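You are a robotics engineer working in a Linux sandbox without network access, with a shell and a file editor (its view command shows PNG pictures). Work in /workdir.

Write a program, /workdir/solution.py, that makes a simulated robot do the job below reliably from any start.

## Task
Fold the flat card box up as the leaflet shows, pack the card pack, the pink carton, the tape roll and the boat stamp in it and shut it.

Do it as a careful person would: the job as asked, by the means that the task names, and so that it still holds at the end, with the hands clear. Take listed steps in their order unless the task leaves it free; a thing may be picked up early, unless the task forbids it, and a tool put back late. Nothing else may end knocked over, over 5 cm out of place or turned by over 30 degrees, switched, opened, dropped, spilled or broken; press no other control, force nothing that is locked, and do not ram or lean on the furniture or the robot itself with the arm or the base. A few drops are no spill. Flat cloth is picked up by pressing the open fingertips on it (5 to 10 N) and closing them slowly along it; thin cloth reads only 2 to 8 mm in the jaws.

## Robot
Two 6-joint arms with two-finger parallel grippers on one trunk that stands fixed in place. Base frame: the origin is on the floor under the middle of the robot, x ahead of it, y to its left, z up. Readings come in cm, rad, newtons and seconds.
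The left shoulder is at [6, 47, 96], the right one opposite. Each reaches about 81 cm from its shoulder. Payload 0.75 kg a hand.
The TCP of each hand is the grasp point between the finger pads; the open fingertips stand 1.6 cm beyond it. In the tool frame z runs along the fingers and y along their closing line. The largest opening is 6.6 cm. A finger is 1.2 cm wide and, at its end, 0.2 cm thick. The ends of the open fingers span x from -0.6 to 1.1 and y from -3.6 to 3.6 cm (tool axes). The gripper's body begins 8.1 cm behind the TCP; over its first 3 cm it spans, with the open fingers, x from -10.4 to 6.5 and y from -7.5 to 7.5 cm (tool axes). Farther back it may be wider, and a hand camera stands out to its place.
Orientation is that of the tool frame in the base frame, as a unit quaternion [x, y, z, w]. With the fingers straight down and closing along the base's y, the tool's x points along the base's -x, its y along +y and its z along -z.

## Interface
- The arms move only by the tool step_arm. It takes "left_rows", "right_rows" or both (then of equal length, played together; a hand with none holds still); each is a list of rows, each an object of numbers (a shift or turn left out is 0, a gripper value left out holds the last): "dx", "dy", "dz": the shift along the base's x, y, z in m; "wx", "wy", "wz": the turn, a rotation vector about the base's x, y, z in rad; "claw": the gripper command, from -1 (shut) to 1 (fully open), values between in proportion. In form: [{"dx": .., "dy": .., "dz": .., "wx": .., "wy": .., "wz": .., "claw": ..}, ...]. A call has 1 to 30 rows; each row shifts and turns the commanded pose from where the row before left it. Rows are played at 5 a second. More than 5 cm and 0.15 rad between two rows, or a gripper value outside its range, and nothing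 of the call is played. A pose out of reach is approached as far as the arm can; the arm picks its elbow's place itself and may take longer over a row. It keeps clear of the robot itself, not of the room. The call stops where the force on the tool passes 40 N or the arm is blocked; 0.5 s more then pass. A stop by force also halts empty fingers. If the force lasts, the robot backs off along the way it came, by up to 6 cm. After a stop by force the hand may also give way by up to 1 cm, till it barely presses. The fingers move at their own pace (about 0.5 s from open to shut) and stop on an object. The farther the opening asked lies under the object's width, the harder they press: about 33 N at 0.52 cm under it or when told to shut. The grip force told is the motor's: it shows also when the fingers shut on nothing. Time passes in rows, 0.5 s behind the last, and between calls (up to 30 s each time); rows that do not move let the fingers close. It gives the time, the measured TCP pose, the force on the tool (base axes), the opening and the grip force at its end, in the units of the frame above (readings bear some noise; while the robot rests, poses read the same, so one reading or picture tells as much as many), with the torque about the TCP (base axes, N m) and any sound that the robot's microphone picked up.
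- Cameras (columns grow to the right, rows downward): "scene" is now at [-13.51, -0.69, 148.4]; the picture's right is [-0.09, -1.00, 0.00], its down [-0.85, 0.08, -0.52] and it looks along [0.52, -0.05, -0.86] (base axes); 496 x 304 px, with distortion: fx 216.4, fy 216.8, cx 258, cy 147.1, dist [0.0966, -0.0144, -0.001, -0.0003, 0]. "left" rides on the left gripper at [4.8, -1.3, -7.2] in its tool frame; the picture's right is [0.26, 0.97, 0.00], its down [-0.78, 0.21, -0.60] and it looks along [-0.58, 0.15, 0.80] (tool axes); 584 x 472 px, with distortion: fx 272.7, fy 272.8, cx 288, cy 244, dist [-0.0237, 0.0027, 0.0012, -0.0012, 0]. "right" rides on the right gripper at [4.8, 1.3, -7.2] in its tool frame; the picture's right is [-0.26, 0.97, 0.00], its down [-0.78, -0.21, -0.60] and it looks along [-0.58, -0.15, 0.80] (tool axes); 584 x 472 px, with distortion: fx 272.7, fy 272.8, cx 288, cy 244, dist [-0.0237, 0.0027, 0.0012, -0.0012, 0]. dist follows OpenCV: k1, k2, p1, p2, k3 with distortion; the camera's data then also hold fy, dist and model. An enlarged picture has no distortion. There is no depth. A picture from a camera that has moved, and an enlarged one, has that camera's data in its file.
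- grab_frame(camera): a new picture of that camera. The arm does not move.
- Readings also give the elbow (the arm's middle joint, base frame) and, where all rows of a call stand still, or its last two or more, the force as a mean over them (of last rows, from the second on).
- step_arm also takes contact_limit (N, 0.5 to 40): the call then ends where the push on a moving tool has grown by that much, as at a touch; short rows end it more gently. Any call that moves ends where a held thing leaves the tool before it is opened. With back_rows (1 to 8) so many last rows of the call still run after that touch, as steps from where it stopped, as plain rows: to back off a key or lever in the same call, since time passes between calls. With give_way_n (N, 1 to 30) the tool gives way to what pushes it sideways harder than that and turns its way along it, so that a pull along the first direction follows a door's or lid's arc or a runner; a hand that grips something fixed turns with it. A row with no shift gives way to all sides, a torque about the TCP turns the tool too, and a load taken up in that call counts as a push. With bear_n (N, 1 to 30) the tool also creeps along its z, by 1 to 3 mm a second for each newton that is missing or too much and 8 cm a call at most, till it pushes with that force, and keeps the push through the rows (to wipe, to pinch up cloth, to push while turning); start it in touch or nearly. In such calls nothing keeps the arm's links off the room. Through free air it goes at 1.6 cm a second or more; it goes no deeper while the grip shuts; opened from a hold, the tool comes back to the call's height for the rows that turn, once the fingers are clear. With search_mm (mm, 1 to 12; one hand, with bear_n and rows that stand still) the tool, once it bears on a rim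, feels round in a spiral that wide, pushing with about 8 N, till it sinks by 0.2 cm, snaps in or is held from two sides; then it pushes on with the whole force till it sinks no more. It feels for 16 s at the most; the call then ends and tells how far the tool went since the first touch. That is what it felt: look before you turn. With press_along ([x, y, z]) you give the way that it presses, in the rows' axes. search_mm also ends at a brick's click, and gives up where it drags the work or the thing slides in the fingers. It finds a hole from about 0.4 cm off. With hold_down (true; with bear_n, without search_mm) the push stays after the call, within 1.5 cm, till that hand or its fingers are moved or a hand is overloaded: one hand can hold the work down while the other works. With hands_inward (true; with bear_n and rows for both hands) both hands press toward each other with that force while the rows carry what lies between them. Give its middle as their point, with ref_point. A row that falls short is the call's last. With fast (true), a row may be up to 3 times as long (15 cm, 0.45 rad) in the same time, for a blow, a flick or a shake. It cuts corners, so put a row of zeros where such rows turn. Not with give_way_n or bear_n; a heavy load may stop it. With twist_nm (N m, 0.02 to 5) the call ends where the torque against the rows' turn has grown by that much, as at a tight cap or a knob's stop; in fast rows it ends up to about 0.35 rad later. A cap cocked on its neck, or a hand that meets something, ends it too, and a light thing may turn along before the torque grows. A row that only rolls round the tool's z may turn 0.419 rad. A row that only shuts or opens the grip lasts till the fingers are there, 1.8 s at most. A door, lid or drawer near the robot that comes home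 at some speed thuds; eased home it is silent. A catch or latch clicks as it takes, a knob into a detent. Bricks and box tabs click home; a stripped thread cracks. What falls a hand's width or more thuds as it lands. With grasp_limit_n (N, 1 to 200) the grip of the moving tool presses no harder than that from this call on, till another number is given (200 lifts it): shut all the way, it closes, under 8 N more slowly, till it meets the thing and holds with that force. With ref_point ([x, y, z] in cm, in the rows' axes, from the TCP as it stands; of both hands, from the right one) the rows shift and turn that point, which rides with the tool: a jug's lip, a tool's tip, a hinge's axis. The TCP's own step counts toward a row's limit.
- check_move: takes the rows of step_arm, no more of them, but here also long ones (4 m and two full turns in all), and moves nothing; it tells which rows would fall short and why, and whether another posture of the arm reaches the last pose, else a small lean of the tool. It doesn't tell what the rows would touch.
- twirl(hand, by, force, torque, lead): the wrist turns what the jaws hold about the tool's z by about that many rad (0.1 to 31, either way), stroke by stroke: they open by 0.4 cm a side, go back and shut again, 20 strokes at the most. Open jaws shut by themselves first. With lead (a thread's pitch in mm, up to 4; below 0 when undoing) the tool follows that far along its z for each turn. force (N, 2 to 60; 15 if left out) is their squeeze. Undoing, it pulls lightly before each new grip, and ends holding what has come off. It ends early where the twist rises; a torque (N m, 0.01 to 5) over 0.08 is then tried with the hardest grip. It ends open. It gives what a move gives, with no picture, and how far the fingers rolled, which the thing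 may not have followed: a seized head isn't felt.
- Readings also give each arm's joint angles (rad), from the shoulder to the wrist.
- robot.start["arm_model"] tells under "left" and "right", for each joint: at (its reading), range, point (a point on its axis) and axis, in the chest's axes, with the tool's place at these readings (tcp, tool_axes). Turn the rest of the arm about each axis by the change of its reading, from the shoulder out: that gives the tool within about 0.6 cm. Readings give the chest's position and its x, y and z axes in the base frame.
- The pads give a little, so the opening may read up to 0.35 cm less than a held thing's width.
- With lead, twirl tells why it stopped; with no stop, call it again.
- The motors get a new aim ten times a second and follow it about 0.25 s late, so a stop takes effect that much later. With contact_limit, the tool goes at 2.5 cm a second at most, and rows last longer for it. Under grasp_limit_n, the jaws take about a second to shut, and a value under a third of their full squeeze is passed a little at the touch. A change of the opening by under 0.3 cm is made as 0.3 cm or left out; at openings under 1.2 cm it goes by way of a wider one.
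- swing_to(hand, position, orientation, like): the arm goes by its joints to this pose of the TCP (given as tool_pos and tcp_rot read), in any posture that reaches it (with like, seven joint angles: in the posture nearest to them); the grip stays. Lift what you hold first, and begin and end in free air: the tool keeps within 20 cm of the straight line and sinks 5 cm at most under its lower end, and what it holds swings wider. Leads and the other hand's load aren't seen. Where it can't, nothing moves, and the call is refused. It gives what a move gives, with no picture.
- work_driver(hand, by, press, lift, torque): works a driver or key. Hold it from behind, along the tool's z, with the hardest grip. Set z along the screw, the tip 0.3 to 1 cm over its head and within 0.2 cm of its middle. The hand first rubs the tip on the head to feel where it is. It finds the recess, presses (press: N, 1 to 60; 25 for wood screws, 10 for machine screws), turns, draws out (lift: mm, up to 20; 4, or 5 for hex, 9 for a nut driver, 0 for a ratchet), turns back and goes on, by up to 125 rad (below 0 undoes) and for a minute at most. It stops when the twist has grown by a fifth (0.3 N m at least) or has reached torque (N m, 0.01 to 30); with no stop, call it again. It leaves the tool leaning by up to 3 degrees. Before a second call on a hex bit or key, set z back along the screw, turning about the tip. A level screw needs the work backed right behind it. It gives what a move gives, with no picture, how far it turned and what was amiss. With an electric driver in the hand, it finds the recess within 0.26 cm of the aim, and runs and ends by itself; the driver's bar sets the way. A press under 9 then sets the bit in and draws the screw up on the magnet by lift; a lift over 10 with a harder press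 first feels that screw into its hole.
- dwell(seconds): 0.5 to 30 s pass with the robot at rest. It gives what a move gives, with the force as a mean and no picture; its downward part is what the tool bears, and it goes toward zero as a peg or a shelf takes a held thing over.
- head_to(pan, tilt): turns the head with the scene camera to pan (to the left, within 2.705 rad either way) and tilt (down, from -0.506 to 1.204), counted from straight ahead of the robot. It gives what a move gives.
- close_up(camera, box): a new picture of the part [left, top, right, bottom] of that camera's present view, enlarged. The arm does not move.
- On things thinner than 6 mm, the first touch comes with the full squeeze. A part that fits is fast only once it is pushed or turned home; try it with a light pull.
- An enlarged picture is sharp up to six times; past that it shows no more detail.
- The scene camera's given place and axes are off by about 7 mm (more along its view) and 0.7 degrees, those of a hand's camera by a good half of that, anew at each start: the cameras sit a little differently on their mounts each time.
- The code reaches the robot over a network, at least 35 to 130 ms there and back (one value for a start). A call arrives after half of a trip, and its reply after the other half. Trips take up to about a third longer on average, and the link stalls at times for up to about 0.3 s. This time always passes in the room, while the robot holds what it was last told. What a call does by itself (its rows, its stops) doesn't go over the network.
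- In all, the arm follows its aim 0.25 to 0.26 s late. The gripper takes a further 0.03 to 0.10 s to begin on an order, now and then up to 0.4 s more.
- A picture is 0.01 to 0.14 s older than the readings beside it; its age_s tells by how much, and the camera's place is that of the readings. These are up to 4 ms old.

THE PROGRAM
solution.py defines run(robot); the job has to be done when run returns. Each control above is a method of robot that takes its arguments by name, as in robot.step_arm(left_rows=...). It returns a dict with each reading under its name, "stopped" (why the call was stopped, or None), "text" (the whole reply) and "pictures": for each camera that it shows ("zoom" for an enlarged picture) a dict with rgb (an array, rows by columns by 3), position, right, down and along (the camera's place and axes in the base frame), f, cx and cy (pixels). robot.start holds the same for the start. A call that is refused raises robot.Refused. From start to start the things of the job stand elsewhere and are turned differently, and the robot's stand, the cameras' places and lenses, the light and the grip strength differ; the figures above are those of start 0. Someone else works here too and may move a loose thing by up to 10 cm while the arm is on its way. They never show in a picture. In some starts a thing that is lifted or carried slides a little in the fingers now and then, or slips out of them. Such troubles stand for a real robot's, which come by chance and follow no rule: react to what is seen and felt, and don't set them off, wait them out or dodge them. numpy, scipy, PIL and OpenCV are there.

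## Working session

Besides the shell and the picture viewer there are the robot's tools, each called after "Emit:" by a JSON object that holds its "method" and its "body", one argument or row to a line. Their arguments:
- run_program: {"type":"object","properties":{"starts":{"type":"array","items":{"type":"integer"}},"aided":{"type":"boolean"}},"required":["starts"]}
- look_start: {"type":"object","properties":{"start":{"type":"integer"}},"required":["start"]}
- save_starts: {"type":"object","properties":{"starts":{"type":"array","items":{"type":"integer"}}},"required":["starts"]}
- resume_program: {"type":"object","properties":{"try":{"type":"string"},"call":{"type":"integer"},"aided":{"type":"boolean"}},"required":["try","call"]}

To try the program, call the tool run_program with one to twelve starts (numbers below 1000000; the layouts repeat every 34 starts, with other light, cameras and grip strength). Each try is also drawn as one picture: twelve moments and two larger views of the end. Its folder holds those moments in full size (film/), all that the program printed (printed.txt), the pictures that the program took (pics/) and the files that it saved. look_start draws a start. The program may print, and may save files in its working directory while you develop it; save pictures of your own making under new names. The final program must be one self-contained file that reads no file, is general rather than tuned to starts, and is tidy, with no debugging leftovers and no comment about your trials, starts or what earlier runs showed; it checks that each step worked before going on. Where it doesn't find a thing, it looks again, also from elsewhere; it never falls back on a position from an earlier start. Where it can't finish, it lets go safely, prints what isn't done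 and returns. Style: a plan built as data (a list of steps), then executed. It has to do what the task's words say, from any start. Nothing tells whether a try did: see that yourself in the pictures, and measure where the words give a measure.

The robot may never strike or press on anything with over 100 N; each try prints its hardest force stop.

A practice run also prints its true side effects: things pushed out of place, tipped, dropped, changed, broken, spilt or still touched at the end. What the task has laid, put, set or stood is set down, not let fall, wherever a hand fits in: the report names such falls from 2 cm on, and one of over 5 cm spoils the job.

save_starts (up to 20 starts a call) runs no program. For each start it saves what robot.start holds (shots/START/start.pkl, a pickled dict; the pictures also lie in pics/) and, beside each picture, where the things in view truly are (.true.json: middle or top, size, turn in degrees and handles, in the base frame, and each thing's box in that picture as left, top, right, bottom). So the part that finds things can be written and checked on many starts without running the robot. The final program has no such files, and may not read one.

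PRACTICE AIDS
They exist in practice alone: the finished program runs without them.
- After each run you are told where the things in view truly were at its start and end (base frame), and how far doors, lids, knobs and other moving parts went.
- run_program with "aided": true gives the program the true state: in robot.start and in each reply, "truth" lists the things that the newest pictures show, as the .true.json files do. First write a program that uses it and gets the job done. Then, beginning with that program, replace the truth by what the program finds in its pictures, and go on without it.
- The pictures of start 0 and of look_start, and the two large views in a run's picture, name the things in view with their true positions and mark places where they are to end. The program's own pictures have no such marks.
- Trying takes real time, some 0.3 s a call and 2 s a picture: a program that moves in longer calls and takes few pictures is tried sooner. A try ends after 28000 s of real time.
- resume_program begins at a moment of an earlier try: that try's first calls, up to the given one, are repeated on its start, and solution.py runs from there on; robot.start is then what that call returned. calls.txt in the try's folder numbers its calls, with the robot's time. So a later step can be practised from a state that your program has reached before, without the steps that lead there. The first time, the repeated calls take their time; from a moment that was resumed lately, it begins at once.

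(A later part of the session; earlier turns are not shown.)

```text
truly, at the start (base frame, cm): flat card box middle [36.8, 10.8, 74.1], turned -49.0 degrees; card pack middle [55.4, -4.8, 75.7], turned -14.0 degrees; flat card box inside top [36.9, 10.9, 74.3], turned -49.0 degrees; pink carton middle [64.0, -7.5, 75.7], turned -25.0 degrees; tape roll middle [52.0, -13.7, 75.7], turned 162.0 degrees; boat stamp middle [60.1, -16.3, 75.7], turned -8.0 degrees; flat card box front wall middle [30.1, 5.0, 74.1], turned to -0.0 degrees (shut 90.0, open 0.0); flat card box wall top middle [28.2, 3.4, 74.1], turned to -0.0 degrees (shut 90.0, open 0.0); flat card box left side middle [29.7, 19.0, 74.1], turned to 0.0 degrees (shut 90.0, open 0.0); flat card box left front ear middle [22.9, 13.0, 74.1], turned to -0.0 degrees (shut 90.0, open 0.0); flat card box inner wall middle [26.4, 1.8, 74.1], turned to 0.0 degrees (shut 90.0, open 0.0); flat card box back wall middle [43.5, 16.6, 74.1], turned to -0.0 degrees (shut 90.0, open 0.0); flat card box right side middle [43.9, 2.6, 74.1], turned to 0.0 degrees (shut 90.0, open 0.0); flat card box right front ear middle [37.0, -3.3, 74.1], turned to -0.0 degrees (shut 90.0, open 0.0); flat card box left back ear middle [36.4, 24.7, 74.1], turned to 0.0 degrees (shut 90.0, open 0.0); flat card box right back ear middle [50.5, 8.4, 74.1], turned to 0.0 degrees (shut 90.0, open 0.0)
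truly, at the end (base frame, cm): flat card box middle [34.5, 1.4, 74.1], turned -14.0 degrees; flat card box inside top [34.5, 1.6, 74.3], turned -14.0 degrees; flat card box wall top middle [33.0, -4.7, 78.5], turned to 85.4 degrees (shut 90.0, open 0.0); flat card box front wall middle [32.9, -5.1, 76.3], turned to 89.3 degrees (shut 90.0, open 0.0); striped hand towel middle [29.0, 66.1, 75.7], its own corners [[32.5, 55.5, 74.3], [21.1, 64.1, 74.1], [29.4, 71.5, 79.1], [36.8, 68.2, 74.1]], 36% lying open; flat card box inner wall middle [33.1, -4.4, 76.4], turned to 93.6 degrees (shut 90.0, open 0.0); flat card box lid flap middle [33.2, -3.9, 76.1], turned to 83.8 degrees (shut 90.0, open 0.0); flat card box left front ear middle [27.2, -3.3, 76.3], turned to 89.5 degrees (shut 90.0, open 0.0); flat card box back wall middle [36.1, 8.0, 76.3], turned to 87.3 degrees (shut 90.0, open 0.0); card box leaflet middle [64.8, 42.6, 87.3], turned -36.0 degrees; flat card box left lid wing middle [26.8, 3.8, 76.5], turned to 94.7 degrees (shut 90.0, open 0.0); flat card box left side middle [26.1, 3.5, 76.3], turned to 89.7 degrees (shut 90.0, open 0.0); flat card box lid middle [34.7, 2.1, 78.1], turned to 95.7 degrees (shut 90.0, open 0.0); flat card box right side middle [42.9, -0.6, 76.3], turned to 90.0 degrees (shut 90.0, open 0.0); flat card box right lid wing middle [42.5, 0.0, 76.5], turned to 95.1 degrees (shut 90.0, open 0.0); goods board middle [57.3, -10.7, 74.4], turned -17.0 degrees
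truly, parts that move: flat card box front wall turns from 90 (shut) to 0 (open) degrees: -0 at the start, -3.9 to 90.9 on the way, 89.3 at the end; flat card box wall top turns from 90 (shut) to 0 (open) degrees: -0 at the start, -1.2 to 98.5 on the way, 85.4 at the end; flat card box left side turns from 90 (shut) to 0 (open) degrees: 0 at the start, 0 to 161.4 on the way, 89.7 at the end; flat card box left front ear turns from 90 (shut) to 0 (open) degrees: -0 at the start, -78.9 to 172 on the way, 89.5 at the end; flat card box inner wall turns from 90 (shut) to 0 (open) degrees: 0 at the start, -1.4 to 108.8 on the way, 93.6 at the end; flat card box back wall turns from 90 (shut) to 0 (open) degrees: -0 at the start, -0.7 to 90.6 on the way, 87.3 at the end; flat card box right side turns from 90 (shut) to 0 (open) degrees: 0 at the start, 0 to 161.6 on the way, 90 at the end; flat card box right front ear turns from 90 (shut) to 0 (open) degrees: -0 at the start, -78.9 to 172 on the way, 89.5 at the end
The box is folded, packed and shut.

start 427: the program ran to its end; ended at 2122 s after 1122 calls; force stops 0; side effects: none; picture: runs/096_start427/film.png
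truly, at the start (base frame, cm): flat card box middle [37.5, 11.1, 74.1], turned -45.0 degrees; card pack middle [57.6, -2.0, 75.7], turned -50.0 degrees; flat card box inside top [37.6, 11.2, 74.3], turned -45.0 degrees; pink carton middle [62.9, -9.3, 75.7], turned -61.0 degrees; tape roll middle [49.6, -7.1, 75.7], turned 126.0 degrees; boat stamp middle [54.6, -14.0, 75.7], turned -44.0 degrees; flat card box back wall middle [43.7, 17.3, 74.1], turned to -0.0 degrees (shut 90.0, open 0.0); flat card box left back ear middle [36.1, 25.0, 74.1], turned to 0.0 degrees (shut 90.0, open 0.0); flat card box left side middle [29.9, 18.8, 74.1], turned to 0.0 degrees (shut 90.0, open 0.0); flat card box lid middle [49.7, 23.2, 74.1], turned to -0.0 degrees (shut 90.0, open 0.0); flat card box left lid wing middle [43.0, 30.3, 74.1], turned to 0.0 degrees (shut 90.0, open 0.0); flat card box front wall middle [31.2, 4.9, 74.1], turned to -0.0 degrees (shut 90.0, open 0.0); flat card box left front ear middle [23.4, 12.5, 74.1], turned to -0.0 degrees (shut 90.0, open 0.0); flat card box right back ear middle [51.3, 9.6, 74.1], turned to 0.0 degrees (shut 90.0, open 0.0); flat card box right side middle [45.1, 3.4, 74.1], turned to 0.0 degrees (shut 90.0, open 0.0); flat card box wall top middle [29.4, 3.2, 74.1], turned to -0.0 degrees (shut 90.0, open 0.0)
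truly, at the end (base frame, cm): flat card box middle [34.4, 1.8, 74.1], turned -12.0 degrees; flat card box inside top [34.4, 1.9, 74.3], turned -12.0 degrees; flat card box wall top middle [33.1, -4.5, 78.5], turned to 85.9 degrees (shut 90.0, open 0.0); flat card box front wall middle [33.0, -4.8, 76.3], turned to 89.3 degrees (shut 90.0, open 0.0); striped hand towel middle [29.0, 66.1, 75.7], its own corners [[32.5, 55.5, 74.3], [21.1, 64.1, 74.1], [29.4, 71.5, 79.1], [36.8, 68.2, 74.1]], 36% lying open; flat card box inner wall middle [33.2, -4.1, 76.4], turned to 93.1 degrees (shut 90.0, open 0.0); flat card box back wall middle [35.8, 8.4, 76.3], turned to 87.3 degrees (shut 90.0, open 0.0); flat card box left front ear middle [27.3, -3.2, 76.3], turned to 89.5 degrees (shut 90.0, open 0.0); flat card box lid flap middle [33.3, -3.6, 76.1], turned to 84.1 degrees (shut 90.0, open 0.0); flat card box left lid wing middle [26.7, 3.9, 76.5], turned to 96.6 degrees (shut 90.0, open 0.0); flat card box left side middle [25.9, 3.5, 76.3], turned to 89.7 degrees (shut 90.0, open 0.0); card box leaflet middle [66.0, 40.0, 87.3], turned -45.0 degrees; flat card box lid middle [34.5, 2.4, 78.1], turned to 95.5 degrees (shut 90.0, open 0.0); flat card box right side middle [42.9, 0.0, 76.3], turned to 89.9 degrees (shut 90.0, open 0.0); flat card box right lid wing middle [42.4, 0.6, 76.5], turned to 95.5 degrees (shut 90.0, open 0.0); goods board middle [55.5, -7.6, 74.4], turned -48.0 degrees
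truly, parts that move: flat card box back wall turns from 90 (shut) to 0 (open) degrees: -0 at the start, -0.7 to 90.6 on the way, 87.3 at the end; flat card box left back ear turns from 90 (shut) to 0 (open) degrees: 0 at the start, -78.8 to 172 on the way, 89.5 at the end; flat card box left side turns from 90 (shut) to 0 (open) degrees: 0 at the start, -0.1 to 161.3 on the way, 89.7 at the end; flat card box lid turns from 90 (shut) to 0 (open) degrees: -0 at the start, -2.6 to 95.5 on the way, 95.5 at the end; flat card box left lid wing turns from 90 (shut) to 0 (open) degrees: 0 at the start, -0.2 to 172 on the way, 96.6 at the end; flat card box front wall turns from 90 (shut) to 0 (open) degrees: -0 at the start, -1.6 to 90.9 on the way, 89.3 at the end; flat card box left front ear turns from 90 (shut) to 0 (open) degrees: -0 at the start, -78.8 to 172 on the way, 89.5 at the end; flat card box right back ear turns from 90 (shut) to 0 (open) degrees: 0 at the start, -78.9 to 172 on the way, 89.4 at the end
The box is folded, packed and shut.

start 432: the program ran to its end; ended at 2120 s after 1106 calls; force stops 0; side effects: none; picture: runs/096_start432/film.png
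truly, at the start (base frame, cm): flat card box middle [33.8, 13.6, 74.1], turned -44.0 degrees; card pack middle [58.9, -4.8, 75.7], turned -47.0 degrees; flat card box inside top [33.9, 13.8, 74.3], turned -44.0 degrees; pink carton middle [64.6, -11.7, 75.7], turned -58.0 degrees; tape roll middle [51.2, -10.4, 75.7], turned 129.0 degrees; boat stamp middle [56.6, -17.0, 75.7], turned -41.0 degrees; flat card box front wall middle [27.7, 7.2, 74.1], turned to -0.0 degrees (shut 90.0, open 0.0); flat card box wall top middle [26.0, 5.4, 74.1], turned to -0.0 degrees (shut 90.0, open 0.0); flat card box right side middle [41.7, 6.2, 74.1], turned to 0.0 degrees (shut 90.0, open 0.0); flat card box back wall middle [39.9, 20.0, 74.1], turned to -0.0 degrees (shut 90.0, open 0.0); flat card box inner wall middle [24.3, 3.7, 74.1], turned to 0.0 degrees (shut 90.0, open 0.0); flat card box left side middle [26.0, 21.1, 74.1], turned to 0.0 degrees (shut 90.0, open 0.0); flat card box right front ear middle [35.4, -0.4, 74.1], turned to -0.0 degrees (shut 90.0, open 0.0); flat card box left front ear middle [19.8, 14.5, 74.1], turned to -0.0 degrees (shut 90.0, open 0.0); flat card box right back ear middle [47.7, 12.5, 74.1], turned to 0.0 degrees (shut 90.0, open 0.0); flat card box left back ear middle [32.1, 27.4, 74.1], turned to 0.0 degrees (shut 90.0, open 0.0)
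truly, at the end (base frame, cm): flat card box middle [33.9, 2.4, 74.1], turned -11.0 degrees; flat card box inside top [34.0, 2.6, 74.3], turned -11.0 degrees; flat card box wall top middle [32.7, -3.8, 78.5], turned to 82.1 degrees (shut 90.0, open 0.0); flat card box back wall middle [35.3, 9.0, 76.3], turned to 87.3 degrees (shut 90.0, open 0.0); flat card box front wall middle [32.6, -4.2, 76.3], turned to 89.4 degrees (shut 90.0, open 0.0); striped hand towel middle [29.0, 66.1, 75.7], its own corners [[32.5, 55.5, 74.3], [21.1, 64.1, 74.1], [29.4, 71.5, 79.1], [36.8, 68.2, 74.1]], 36% lying open; flat card box inner wall middle [32.8, -3.5, 76.4], turned to 96.8 degrees (shut 90.0, open 0.0); flat card box left front ear middle [26.9, -2.7, 76.3], turned to 89.5 degrees (shut 90.0, open 0.0); flat card box lid flap middle [32.8, -3.0, 76.1], turned to 83.8 degrees (shut 90.0, open 0.0); flat card box left lid wing middle [26.1, 4.5, 76.5], turned to 94.3 degrees (shut 90.0, open 0.0); card box leaflet middle [65.2, 42.6, 87.3], turned -48.0 degrees; flat card box left side middle [25.4, 4.1, 76.3], turned to 89.8 degrees (shut 90.0, open 0.0); flat card box lid middle [34.1, 3.1, 78.1], turned to 95.7 degrees (shut 90.0, open 0.0); flat card box right side middle [42.4, 0.7, 76.3], turned to 90.0 degrees (shut 90.0, open 0.0); flat card box right lid wing middle [41.9, 1.3, 76.5], turned to 95.9 degrees (shut 90.0, open 0.0); goods board middle [56.9, -11.3, 74.4], turned -51.0 degrees
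truly, parts that move: flat card box front wall turns from 90 (shut) to 0 (open) degrees: -0 at the start, -3.6 to 90.8 on the way, 89.4 at the end; flat card box wall top turns from 90 (shut) to 0 (open) degrees: -0 at the start, -1.1 to 98.6 on the way, 82.1 at the end; flat card box right side turns from 90 (shut) to 0 (open) degrees: 0 at the start, 0 to 161.7 on the way, 90 at the end; flat card box back wall turns from 90 (shut) to 0 (open) degrees: -0 at the start, -0.2 to 90.6 on the way, 87.3 at the end; flat card box inner wall turns from 90 (shut) to 0 (open) degrees: 0 at the start, -1.3 to 109.5 on the way, 96.8 at the end; flat card box left side turns from 90 (shut) to 0 (open) degrees: 0 at the start, -0.1 to 161.6 on the way, 89.8 at the end; flat card box right front ear turns from 90 (shut) to 0 (open) degrees: -0 at the start, -78.9 to 172 on the way, 89.6 at the end; flat card box left front ear turns from 90 (shut) to 0 (open) degrees: -0 at the start, -78.9 to 172 on the way, 89.5 at the end
The box is folded, packed and shut.

start 438: the program ran to its end; ended at 2438 s after 1243 calls; force stops 0; side effects: none; picture: runs/096_start438/film.png
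truly, at the start (base frame, cm): flat card box middle [27.9, 27.4, 74.1], turned -41.0 degrees; card pack middle [52.9, 6.5, 75.7], turned -70.0 degrees; flat card box inside top [28.0, 27.6, 74.3], turned -41.0 degrees; pink carton middle [55.3, -2.2, 75.7], turned -81.0 degrees; tape roll middle [43.6, 4.4, 75.7], turned 106.0 degrees; boat stamp middle [45.9, -3.8, 75.7], turned -64.0 degrees; flat card box back wall middle [33.7, 34.1, 74.1], turned to -0.0 degrees (shut 90.0, open 0.0); flat card box right back ear middle [41.7, 26.9, 74.1], turned to 0.0 degrees (shut 90.0, open 0.0); flat card box right side middle [36.0, 20.3, 74.1], turned to 0.0 degrees (shut 90.0, open 0.0); flat card box lid middle [39.1, 40.3, 74.1], turned to -0.0 degrees (shut 90.0, open 0.0); flat card box right lid wing middle [46.7, 34.1, 74.1], turned to 0.0 degrees (shut 90.0, open 0.0); flat card box left back ear middle [25.5, 41.1, 74.1], turned to 0.0 degrees (shut 90.0, open 0.0); flat card box front wall middle [22.0, 20.8, 74.1], turned to -0.0 degrees (shut 90.0, open 0.0); flat card box left side middle [19.7, 34.6, 74.1], turned to 0.0 degrees (shut 90.0, open 0.0); goods board middle [49.0, 1.7, 74.4], turned -74.0 degrees; flat card box right front ear middle [30.0, 13.5, 74.1], turned to -0.0 degrees (shut 90.0, open 0.0)
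truly, at the end (base frame, cm): flat card box middle [41.5, 22.6, 74.1], turned -14.0 degrees; flat card box inside top [41.5, 22.8, 74.3], turned -14.0 degrees; flat card box left back ear middle [37.0, 30.3, 76.3], turned to 89.3 degrees (shut 90.0, open 0.0); flat card box left lid wing middle [33.8, 25.1, 76.6], turned to 96.5 degrees (shut 90.0, open 0.0); flat card box left side middle [33.1, 24.7, 76.3], turned to 89.7 degrees (shut 90.0, open 0.0); flat card box back wall middle [43.2, 29.2, 76.3], turned to 87.2 degrees (shut 90.0, open 0.0); flat card box lid middle [41.7, 23.3, 78.2], turned to 94.8 degrees (shut 90.0, open 0.0); flat card box left front ear middle [34.2, 17.9, 76.3], turned to 89.5 degrees (shut 90.0, open 0.0); flat card box wall top middle [39.9, 16.4, 78.5], turned to 84.0 degrees (shut 90.0, open 0.0); flat card box lid flap middle [40.1, 17.3, 76.3], turned to 84.7 degrees (shut 90.0, open 0.0); flat card box inner wall middle [40.0, 16.8, 76.4], turned to 95.0 degrees (shut 90.0, open 0.0); flat card box front wall middle [39.8, 16.1, 76.3], turned to 89.3 degrees (shut 90.0, open 0.0); flat card box right lid wing middle [49.4, 21.1, 76.6], turned to 96.5 degrees (shut 90.0, open 0.0); flat card box right side middle [49.8, 20.5, 76.3], turned to 90.9 degrees (shut 90.0, open 0.0); card box leaflet middle [58.3, 58.3, 87.3], turned -40.0 degrees
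truly, parts that move: flat card box back wall turns from 90 (shut) to 0 (open) degrees: -0 at the start, -0.1 to 90.7 on the way, 87.2 at the end; flat card box right back ear turns from 90 (shut) to 0 (open) degrees: 0 at the start, -78.9 to 172 on the way, 89.4 at the end; flat card box right side turns from 90 (shut) to 0 (open) degrees: 0 at the start, 0 to 161.5 on the way, 90.9 at the end; flat card box lid turns from 90 (shut) to 0 (open) degrees: -0 at the start, -8.9 to 94.9 on the way, 94.8 at the end; flat card box right lid wing turns from 90 (shut) to 0 (open) degrees: 0 at the start, 0 to 172 on the way, 96.5 at the end; flat card box left back ear turns from 90 (shut) to 0 (open) degrees: 0 at the start, -78.9 to 172 on the way, 89.3 at the end; flat card box front wall turns from 90 (shut) to 0 (open) degrees: -0 at the start, -0.6 to 90.8 on the way, 89.3 at the end; flat card box left side turns from 90 (shut) to 0 (open) degrees: 0 at the start, -0.1 to 161.4 on the way, 89.7 at the end
The box is folded, packed and shut.
```

```bash
cd /workdir; cat tmp/ends.py; python3 tmp/ends.py 096; for d in runs/096_start*; do echo $d; cat $d/printed.txt; grep -c -i "held thing left" $d/calls.txt; done; cmp solution.py runs/096_start401/solution.py && echo same
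```

```text
import sys,glob,os,cv2,numpy as np
run=sys.argv[1]; tiles=[]
for d in sorted(glob.glob(f'/workdir/runs/{run}_start*'),key=lambda s:int(s.split('start')[-1])):
    P=sorted((int(os.path.basename(f).split('_')[0]),f) for f in glob.glob(d+'/pics/*.png'))
    kinds=''.join({'zoom':'z','scene':'s','left':'l','right':'r'}[f.split('_')[-1][:-4]] for _,f in P)
    i=kinds.rfind('szsz')+3   # last look for a good
    j=kinds.rfind('zlr')
    row=[]
    for k in (i,j):
        im=cv2.imread(P[k][1]); h,w=im.shape[:2]
        if k==i: im=im[int(h*.2):int(h*.8),int(w*.2):int(w*.8)]
        row.append(cv2.resize(im,(260,240),interpolation=cv2.INTER_AREA))
    t=np.hstack(row); cv2.putText(t,d.split('start')[-1],(4,18),0,0.6,(0,255,255),2); tiles.append(t)
while len(tiles)%3: tiles.append(tiles[0]*0)
cv2.imwrite('/workdir/tmp/ends.png',np.vstack([np.hstack(tiles[i:i+3]) for i in range(0,len(tiles),3)]))
runs/096_start401
The box is folded, packed and shut.
0
runs/096_start403
The box is folded, packed and shut.
0
runs/096_start405
The box is folded, packed and shut.
0
runs/096_start406
The box is folded, packed and shut.
0
runs/096_start411
The box is folded, packed and shut.
0
runs/096_start413
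The box is folded, packed and shut.
0
runs/096_start418
The box is folded, packed and shut.
0
runs/096_start420
The box is folded, packed and shut.
0
runs/096_start423
The box is folded, packed and shut.
0
runs/096_start427
The box is folded, packed and shut.
0
runs/096_start432
The box is folded, packed and shut.
0
runs/096_start438
The box is folded, packed and shut.
0
same
```

View /workdir/tmp/ends.png

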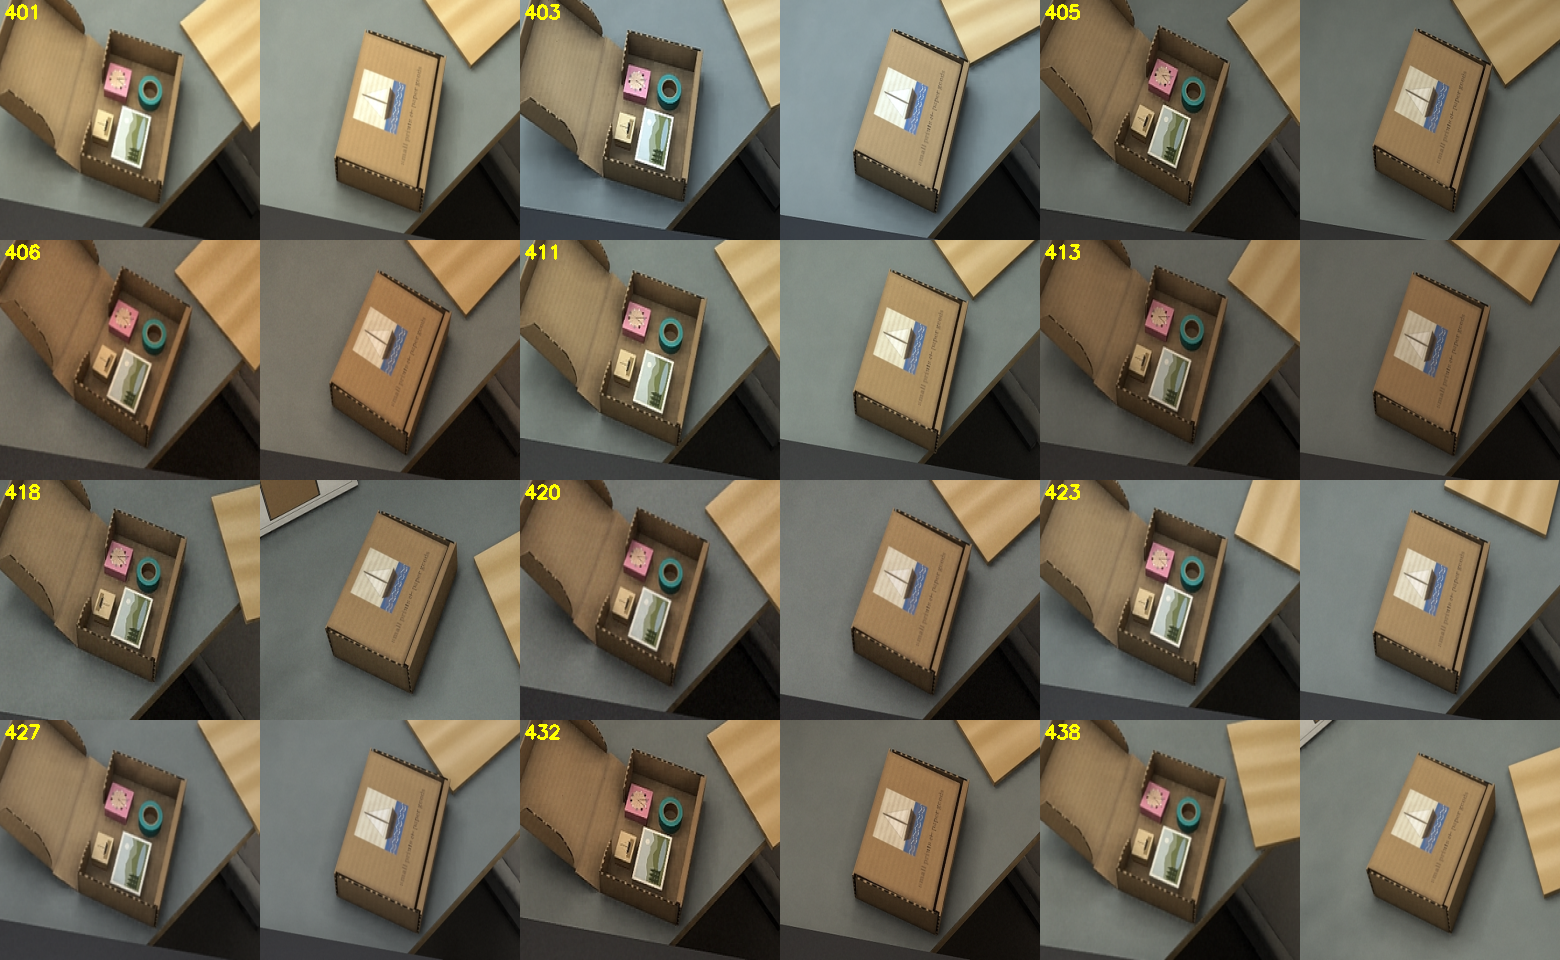

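```bash
cd /workdir; head -5 runs/096_start401/calls.txt | cut -c1-220; echo; grep -c -i "left the tool" runs/095_start214/calls.txt; grep -h -i -o "stop[a-z]*[^;]\{0,70\}" runs/096_start*/calls.txt | sed 's/[0-9.]\+/N/g' | sort | uniq -c | sort -rn | head; echo; grep -n "#" solution.py | cut -c1-190; echo; grep -n "print(" solution.py | cut -c1-170; grep -n "^import\|^from" solution.py
```

```text
1 6.6 s step_arm
2 8.2 s step_arm
3 14.8 s step_arm
4 18.6 s step_arm
5 19.9 s head_to

0

16:TABLE = 74.0                # height of the table top
17:DECK_X, DECK_Z = 17.5, 82.5  # front edge and top of the robot's own deck
18:TIP = 1.6                   # the fingertips stand this far beyond the TCP
20:SAG = np.radians([0, 1.1, -0.6, 0, 0, 0])    # by so much the joints come to rest short of their command
73:    STIFFNESS = np.array([250, 250, 280, 150, 200, 150])    # N m per rad
282:# ---------------------------------------------------------------- the card box
284:CARD = 0.28                 # thickness of the card
327:# the angles that the locked front wall keeps
384:# ---------------------------------------------------------------- pictures, and fitting the box to them
405:        # whatever the camera's colour cast, the table is among the coolest of what is lit
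661:# ---------------------------------------------------------------- learning the errors of arms and cameras
771:# ---------------------------------------------------------------- the table and what else is on it
818:# ---------------------------------------------------------------- the goods
820:BOARD = 0.9                 # thickness of the board on which the goods lie
822:# size; place (u, v) in the box; the jaws' line there, from u; the jaws' possible lines on the thing, from its length
915:# ---------------------------------------------------------------- finding the goods by their prints
925:# the faces of the goods, as outlines in cm with their colours in parts of the table's grey
940:# how well these drawings match a thing that is in plain view
1018:# ---------------------------------------------------------------- choosing and reaching poses
1020:FINGERS = 8                 # the first spheres of an arm are those of its fingers
1070:        deck = min(deck, off_deck(hand.motors.balls(q, pose[2])) - 1.9)   # the robot's own guard goes by the motors
1193:# ---------------------------------------------------------------- strokes: the poses of a hand, given the box
1291:# The wall's top is creased first, while the wall lies flat: a wall that stood up straight would push the ears in.
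1317:            if total < 110 - lean:      # the card's edge lies on the finger's slanting back
1500:# ---------------------------------------------------------------- plain moves
1503:WORK = np.array([35.0, 5.0, TABLE])      # the middle of the place where both hands reach
1644:# ---------------------------------------------------------------- looking
1647:SEEN = 0.5                  # a fit of the box counts from this agreement on
1806:# ---------------------------------------------------------------- the steps
2352:# ---------------------------------------------------------------- the plan
2354:# Where the box stands for a step: its middle's distance from the table's edge and along it, and its yaw from the edge.
2365:# `shapes` are the angles that a step may leave, the wanted ones first; `check` tells whether it has worked.

964:def match_print(view, good, half, step, yaws, barred=lambda cells: False):
984:    return match_print(view, good, half, 0.08, [good.yaw] if "roll" in good.name else good.yaw + np.arange(-12, 13, 3))
999:    _, good = match_print(view, Good(name, np.r_[around[:2], TABLE + BOARD], 0, face), 20, 0.2, range(0, 1 if "roll" in name else 360, 12), barred)
2497:        print(f"Letting go: {trouble}.")
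2526:    print("Not done: " + "; ".join(step.what for step in undone) if undone else "The box is folded, packed and shut.")
7:from collections import namedtuple
8:from contextlib import suppress
10:import cv2
11:import numpy as np
12:from scipy.spatial.distance import cdist
13:from scipy.spatial.transform import Rotation
```

```bash
cd /workdir; sed -n 1,30p solution.py; echo ...; tail -190 solution.py
```

```text
"""Fold the flat card box, pack the four goods into it and shut it.

The robot first learns the errors of its arms and cameras from pictures of the flat blank. It then works through
PLAN: for each step it brings the box to where both hands have room, does the step, and fits a model of the box to new
pictures to see whether the step has worked. Lengths are in cm; angles are in degrees, those of the arms' joints in rad.
"""
from collections import namedtuple
from contextlib import suppress

import cv2
import numpy as np
from scipy.spatial.distance import cdist
from scipy.spatial.transform import Rotation

UP = np.array([0.0, 0.0, 1.0])
TABLE = 74.0                # height of the table top
DECK_X, DECK_Z = 17.5, 82.5  # front edge and top of the robot's own deck
TIP = 1.6                   # the fingertips stand this far beyond the TCP
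OPEN = 6.6
SAG = np.radians([0, 1.1, -0.6, 0, 0, 0])    # by so much the joints come to rest short of their command
STILL = [{"dx": 0.0}]
NOWHERE = np.array([[0.0, 0.0, 500.0]])


class Trouble(Exception):
    """A step could not be done as planned."""


def unit(v):
    v = np.asarray(v, float)
...


def return_board(bot, _):
    """The board turns only while it is drawn along; if it is at its place but askew, it is first drawn off again."""
    yield 0
    home = bot.board_home.foot
    if np.linalg.norm(bot.board.foot - home) < 2:
        move_board(bot, board_place(bot, bot.box.dots(), 1.5, lambda place: abs(np.linalg.norm(place - home) - 9) + board_reach(bot, place) / 10))
    move_board(bot, home)


def board_is_home(bot):
    return np.linalg.norm(bot.board.foot - bot.board_home.foot) < 2 and abs(board_turned(bot)) < 15


# ---------------------------------------------------------------- the plan

# Where the box stands for a step: its middle's distance from the table's edge and along it, and its yaw from the edge.
Station = namedtuple("Station", "inset along yaw play")
EAR_OVER_EDGE = Station(7.8, 19.0, -7, 1.0)
SIDES_ON_TABLE = Station(12.0, 19.5, -5, 2.0)
SQUARE = Station(15.5, 21.0, -10, 2.0)
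ASKEW = Station(19.0, 19.0, 86, 2.0)
FRONT_OVER_EDGE = Station(10.5, 23.5, 23, 1.5)
FACING = Station(11.5, 23.3, 28, 2.5)

NEAR_BY = [(a, b, c) for a in (-2, 2) for b in (-4, 0, 4) for c in (-12, 0, 12)]

# `shapes` are the angles that a step may leave, the wanted ones first; `check` tells whether it has worked.
Step = namedtuple("Step", "what station action arguments shapes loose check")
SIDES, LID = ("right side", "left side"), ("back wall", "lid")
SPRUNG = [dict(zip(FRONT, angles)) for angles in ((50, 42, 62), (48, 48, 5))]
HEMMED = [dict(zip(FRONT, angles)) for angles in ((1, 52, 3), (20, 20, 1))]
SHUT = [dict(zip(LID + ("lid flap",), angles)) for angles in ((88, 89, 89), (77, 54, 70), (46, 45, 60), (46, 20, 55))]


def reached(**least):
    return lambda bot: all(bot.box.angles[name.replace("_", " ")] > angle for name, angle in least.items())


def folding(what, station, action, side, name, rest, least, loose, *more):
    return Step(f"{what} the {name}", station, action, (side, name, *more), [{name: rest}], loose + (name,), reached(**{name: least}))


def standing(side, newtons):
    name, ears = side + " side", (side + " front ear", side + " back ear")
    return Step("stand up the " + name, SQUARE, press_side, (side, name, newtons), [{name: 86, **dict.fromkeys(ears, -36)}],
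                SIDES + ears, reached(**{name: 76}))


def packing(name):
    return Step(f"pack the {name}", FACING, pack, (name,), [{}], (), lambda bot: packed(bot, name))


def lid_down(bot, short):
    back, lid = (bot.box.angles[name] for name in LID)
    return back > 86 - short / 2 and back + lid > 180 - short


PLAN = [
    Step("draw the board with the goods out of the way", None, clear_board, (), [{}], (), board_is_clear),
    Step("lift the right side", EAR_OVER_EDGE, start_side, (), [{"right side": 50}], SIDES[:1], reached(right_side=35)),
    Step("lift the left side", SIDES_ON_TABLE, start_left_side, (), [{"left side": 25}], SIDES, reached(left_side=13)),
    standing("right", 27),
    standing("left", 25),
    folding("fold in", SQUARE, fold_ear, "right", "right front ear", 90, 72, SIDES),
    folding("fold in", SQUARE, fold_ear, "left", "left back ear", 90, 72, SIDES),
    folding("fold in", ASKEW, fold_ear, "right", "left front ear", 90, 72, SIDES),
    folding("fold in", ASKEW, fold_ear, "left", "right back ear", 90, 72, SIDES),
    Step("square up the left side", ASKEW, square_side, ("right", "left side"), [{"left side": 88}], SIDES,
         lambda bot: bot.box.angles["left side"] > (70 if "left side" in bot.done else 83)),
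    Step("crease the front wall's top", FRONT_OVER_EDGE, push_front, (hem_stroke,), HEMMED, FRONT, lambda bot: sum(bot.box.angles[name] for name in FRONT) > 40),
    Step("lift the front wall", FRONT_OVER_EDGE, hoist_front, (), [{"front wall": 25}], FRONT, reached(front_wall=14)),
    Step("stand up the front wall", FRONT_OVER_EDGE, push_front, (stand_stroke,), [{"front wall": 44}], FRONT, reached(front_wall=33)),
    Step("roll the front wall and lock its tabs", FRONT_OVER_EDGE, roll_front, (), [ROLLED] + SPRUNG,
         ("front wall", "inner wall") + SIDES, lambda bot: bot.clicks >= 2 and bot.box.angles["front wall"] > 70),
    Step("raise the back wall", FACING, raise_back, (), [{"back wall": 29, "lid": 19}], LID, reached(back_wall=18)),
    folding("bend", FACING, bend, "left", "left lid wing", 68, 50, LID, 130),
    folding("bend", FACING, bend, "left", "right lid wing", 68, 50, LID, 130),
    folding("crease", FACING, crease, "left", "left lid wing", 92, 82, LID),
    folding("crease", FACING, crease, "left", "right lid wing", 92, 82, LID),
    folding("bend", FACING, bend, "left", "lid flap", 58, 45, LID, 120),
    Step("draw the board with the goods nearer", FACING, fetch_board, (), [{}], (), board_is_near),
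    *map(packing, GOODS),
    Step("set the goods clear of the lid", FACING, straighten, (), [{}], (), lambda bot: all(packed(bot, name) for name in GOODS)),
    Step("shut the lid", FACING, shut, (), SHUT, LID + ("lid flap",), lambda bot: lid_down(bot, 20)),
    Step("press the lid home", None, press_lid, (), [{"back wall": 90, "lid": 90}], LID, lambda bot: "lid" in bot.done and lid_down(bot, 6)),
]
TIDYING = [
    Step("push the box off the board's place", None, shove, (), [{}], (), lambda bot: gap_to_board(bot.board_home, bot.box.dots()) > 0.8),
    Step("put the board back", None, return_board, (), [{}], (), board_is_home),
]


def stood(bot, box, inset, along, yaw):
    """The box at a place and yaw that are reckoned from the table's edge."""
    edge = cross(bot.inward, UP)
    middle = bot.inward * (bot.edge + inset) + edge * along + UP * (TABLE + CARD / 2)
    return box.moved(middle, np.degrees(np.arctan2(edge[1], edge[0])) + yaw)


def swept(bot):
    """Points that the box will cover at its stations, and as it is turned from one to the next."""
    box, dots = bot.box, []
    for step in PLAN:
        if step.station:
            goal = stood(bot, box, *step.station[:3])
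            spin = wrapped(goal.yaw - box.yaw)
            dots += [box.moved(box.middle + (goal.middle - box.middle) * t, box.yaw + spin * t).dots()
                     for t in np.linspace(0, 1, int(abs(spin) / 10) + 2)[1:]]
            box = goal
        box = box.folded(step.shapes[0])
    return np.unique(np.round(np.vstack(dots) * (2, 2, 0)), axis=0) / 2


def effort(bot, step, box):
    """What a step would cost with the box standing so."""
    try:
        return next(step.action(bot, box, *step.arguments))
    except Trouble:
        return np.inf


def best_stand(bot, step):
    """The box at the step's station, or near it where the hands have more room; and what the step costs there."""
    inset, along, yaw, _ = step.station
    best, least = None, (np.inf, np.inf)
    for far, more in ((0, [(0, 0, 0)]), (0.1, np.r_[np.diag((2, 2.5, 10)), -np.diag((2, 2.5, 10))]), (0.2, NEAR_BY)):
        if least[0] < far + 0.45:
            break
        for a, b, c in more:
            box = fitted_in(bot, stood(bot, bot.box, inset + a * (step.station is not EAR_OVER_EDGE), along + b, yaw + c))
            cost = effort(bot, step, box)
            if best is None or cost + far < least[0]:
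                best, least = box, (cost + far, cost)
    return best, least[1]


def bring(bot, step):
    """Move the box to where the step can be done."""
    for _ in range(7):
        box, (goal, cost) = bot.box, best_stand(bot, step)
        off = max(np.linalg.norm(goal.middle - box.middle), abs(wrapped(goal.yaw - box.yaw)) / 4)
        if off < 0.7 or off < step.station.play and effort(bot, step, box) < max(0.6, cost + 0.2):
            return
        attempt(bot, carry if max(box.angles[name] for name in SIDES) > 35 else slide, goal)
        look(bot, [goal, box], SIDES + tuple(name for name in step.loose if "ear" in name))
        note_room(bot)


def work(bot, step):
    """An action first yields what it will cost, and then goes on to do its work."""
    list(step.action(bot, bot.box, *step.arguments))


def attempt(bot, action, *arguments):
    """Do something; if it goes wrong, get the hands clear and say what happened."""
    try:
        action(bot, *arguments)
    except (Trouble, bot.robot.Refused) as trouble:
        print(f"Letting go: {trouble}.")
        let_go(bot)
        return False
    return True


def perform(bot, step, tries=6):
    for _ in range(tries):
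        if step.check(bot):
            return
        if step.station:
            bring(bot, step)
        attempt(bot, work, step)
        look(bot, [bot.box.folded(shape) for shape in step.shapes] + [bot.box] * any(step.shapes), step.loose)
    if not step.check(bot):
        raise Trouble(f"every try to {step.what} has failed")


def carry_out(bot, steps):
    """Go through the steps in their order; returns those that are left undone."""
    for count, step in enumerate(steps):
        if not attempt(bot, perform, step):
            return steps[count:]
    return []


def run(robot):
    bot = Bot(robot)
    undone = carry_out(bot, PLAN) + carry_out(bot, TIDYING) if any(attempt(bot, survey) for _ in range(3)) else PLAN
    print("Not done: " + "; ".join(step.what for step in undone) if undone else "The box is folded, packed and shut.")
```

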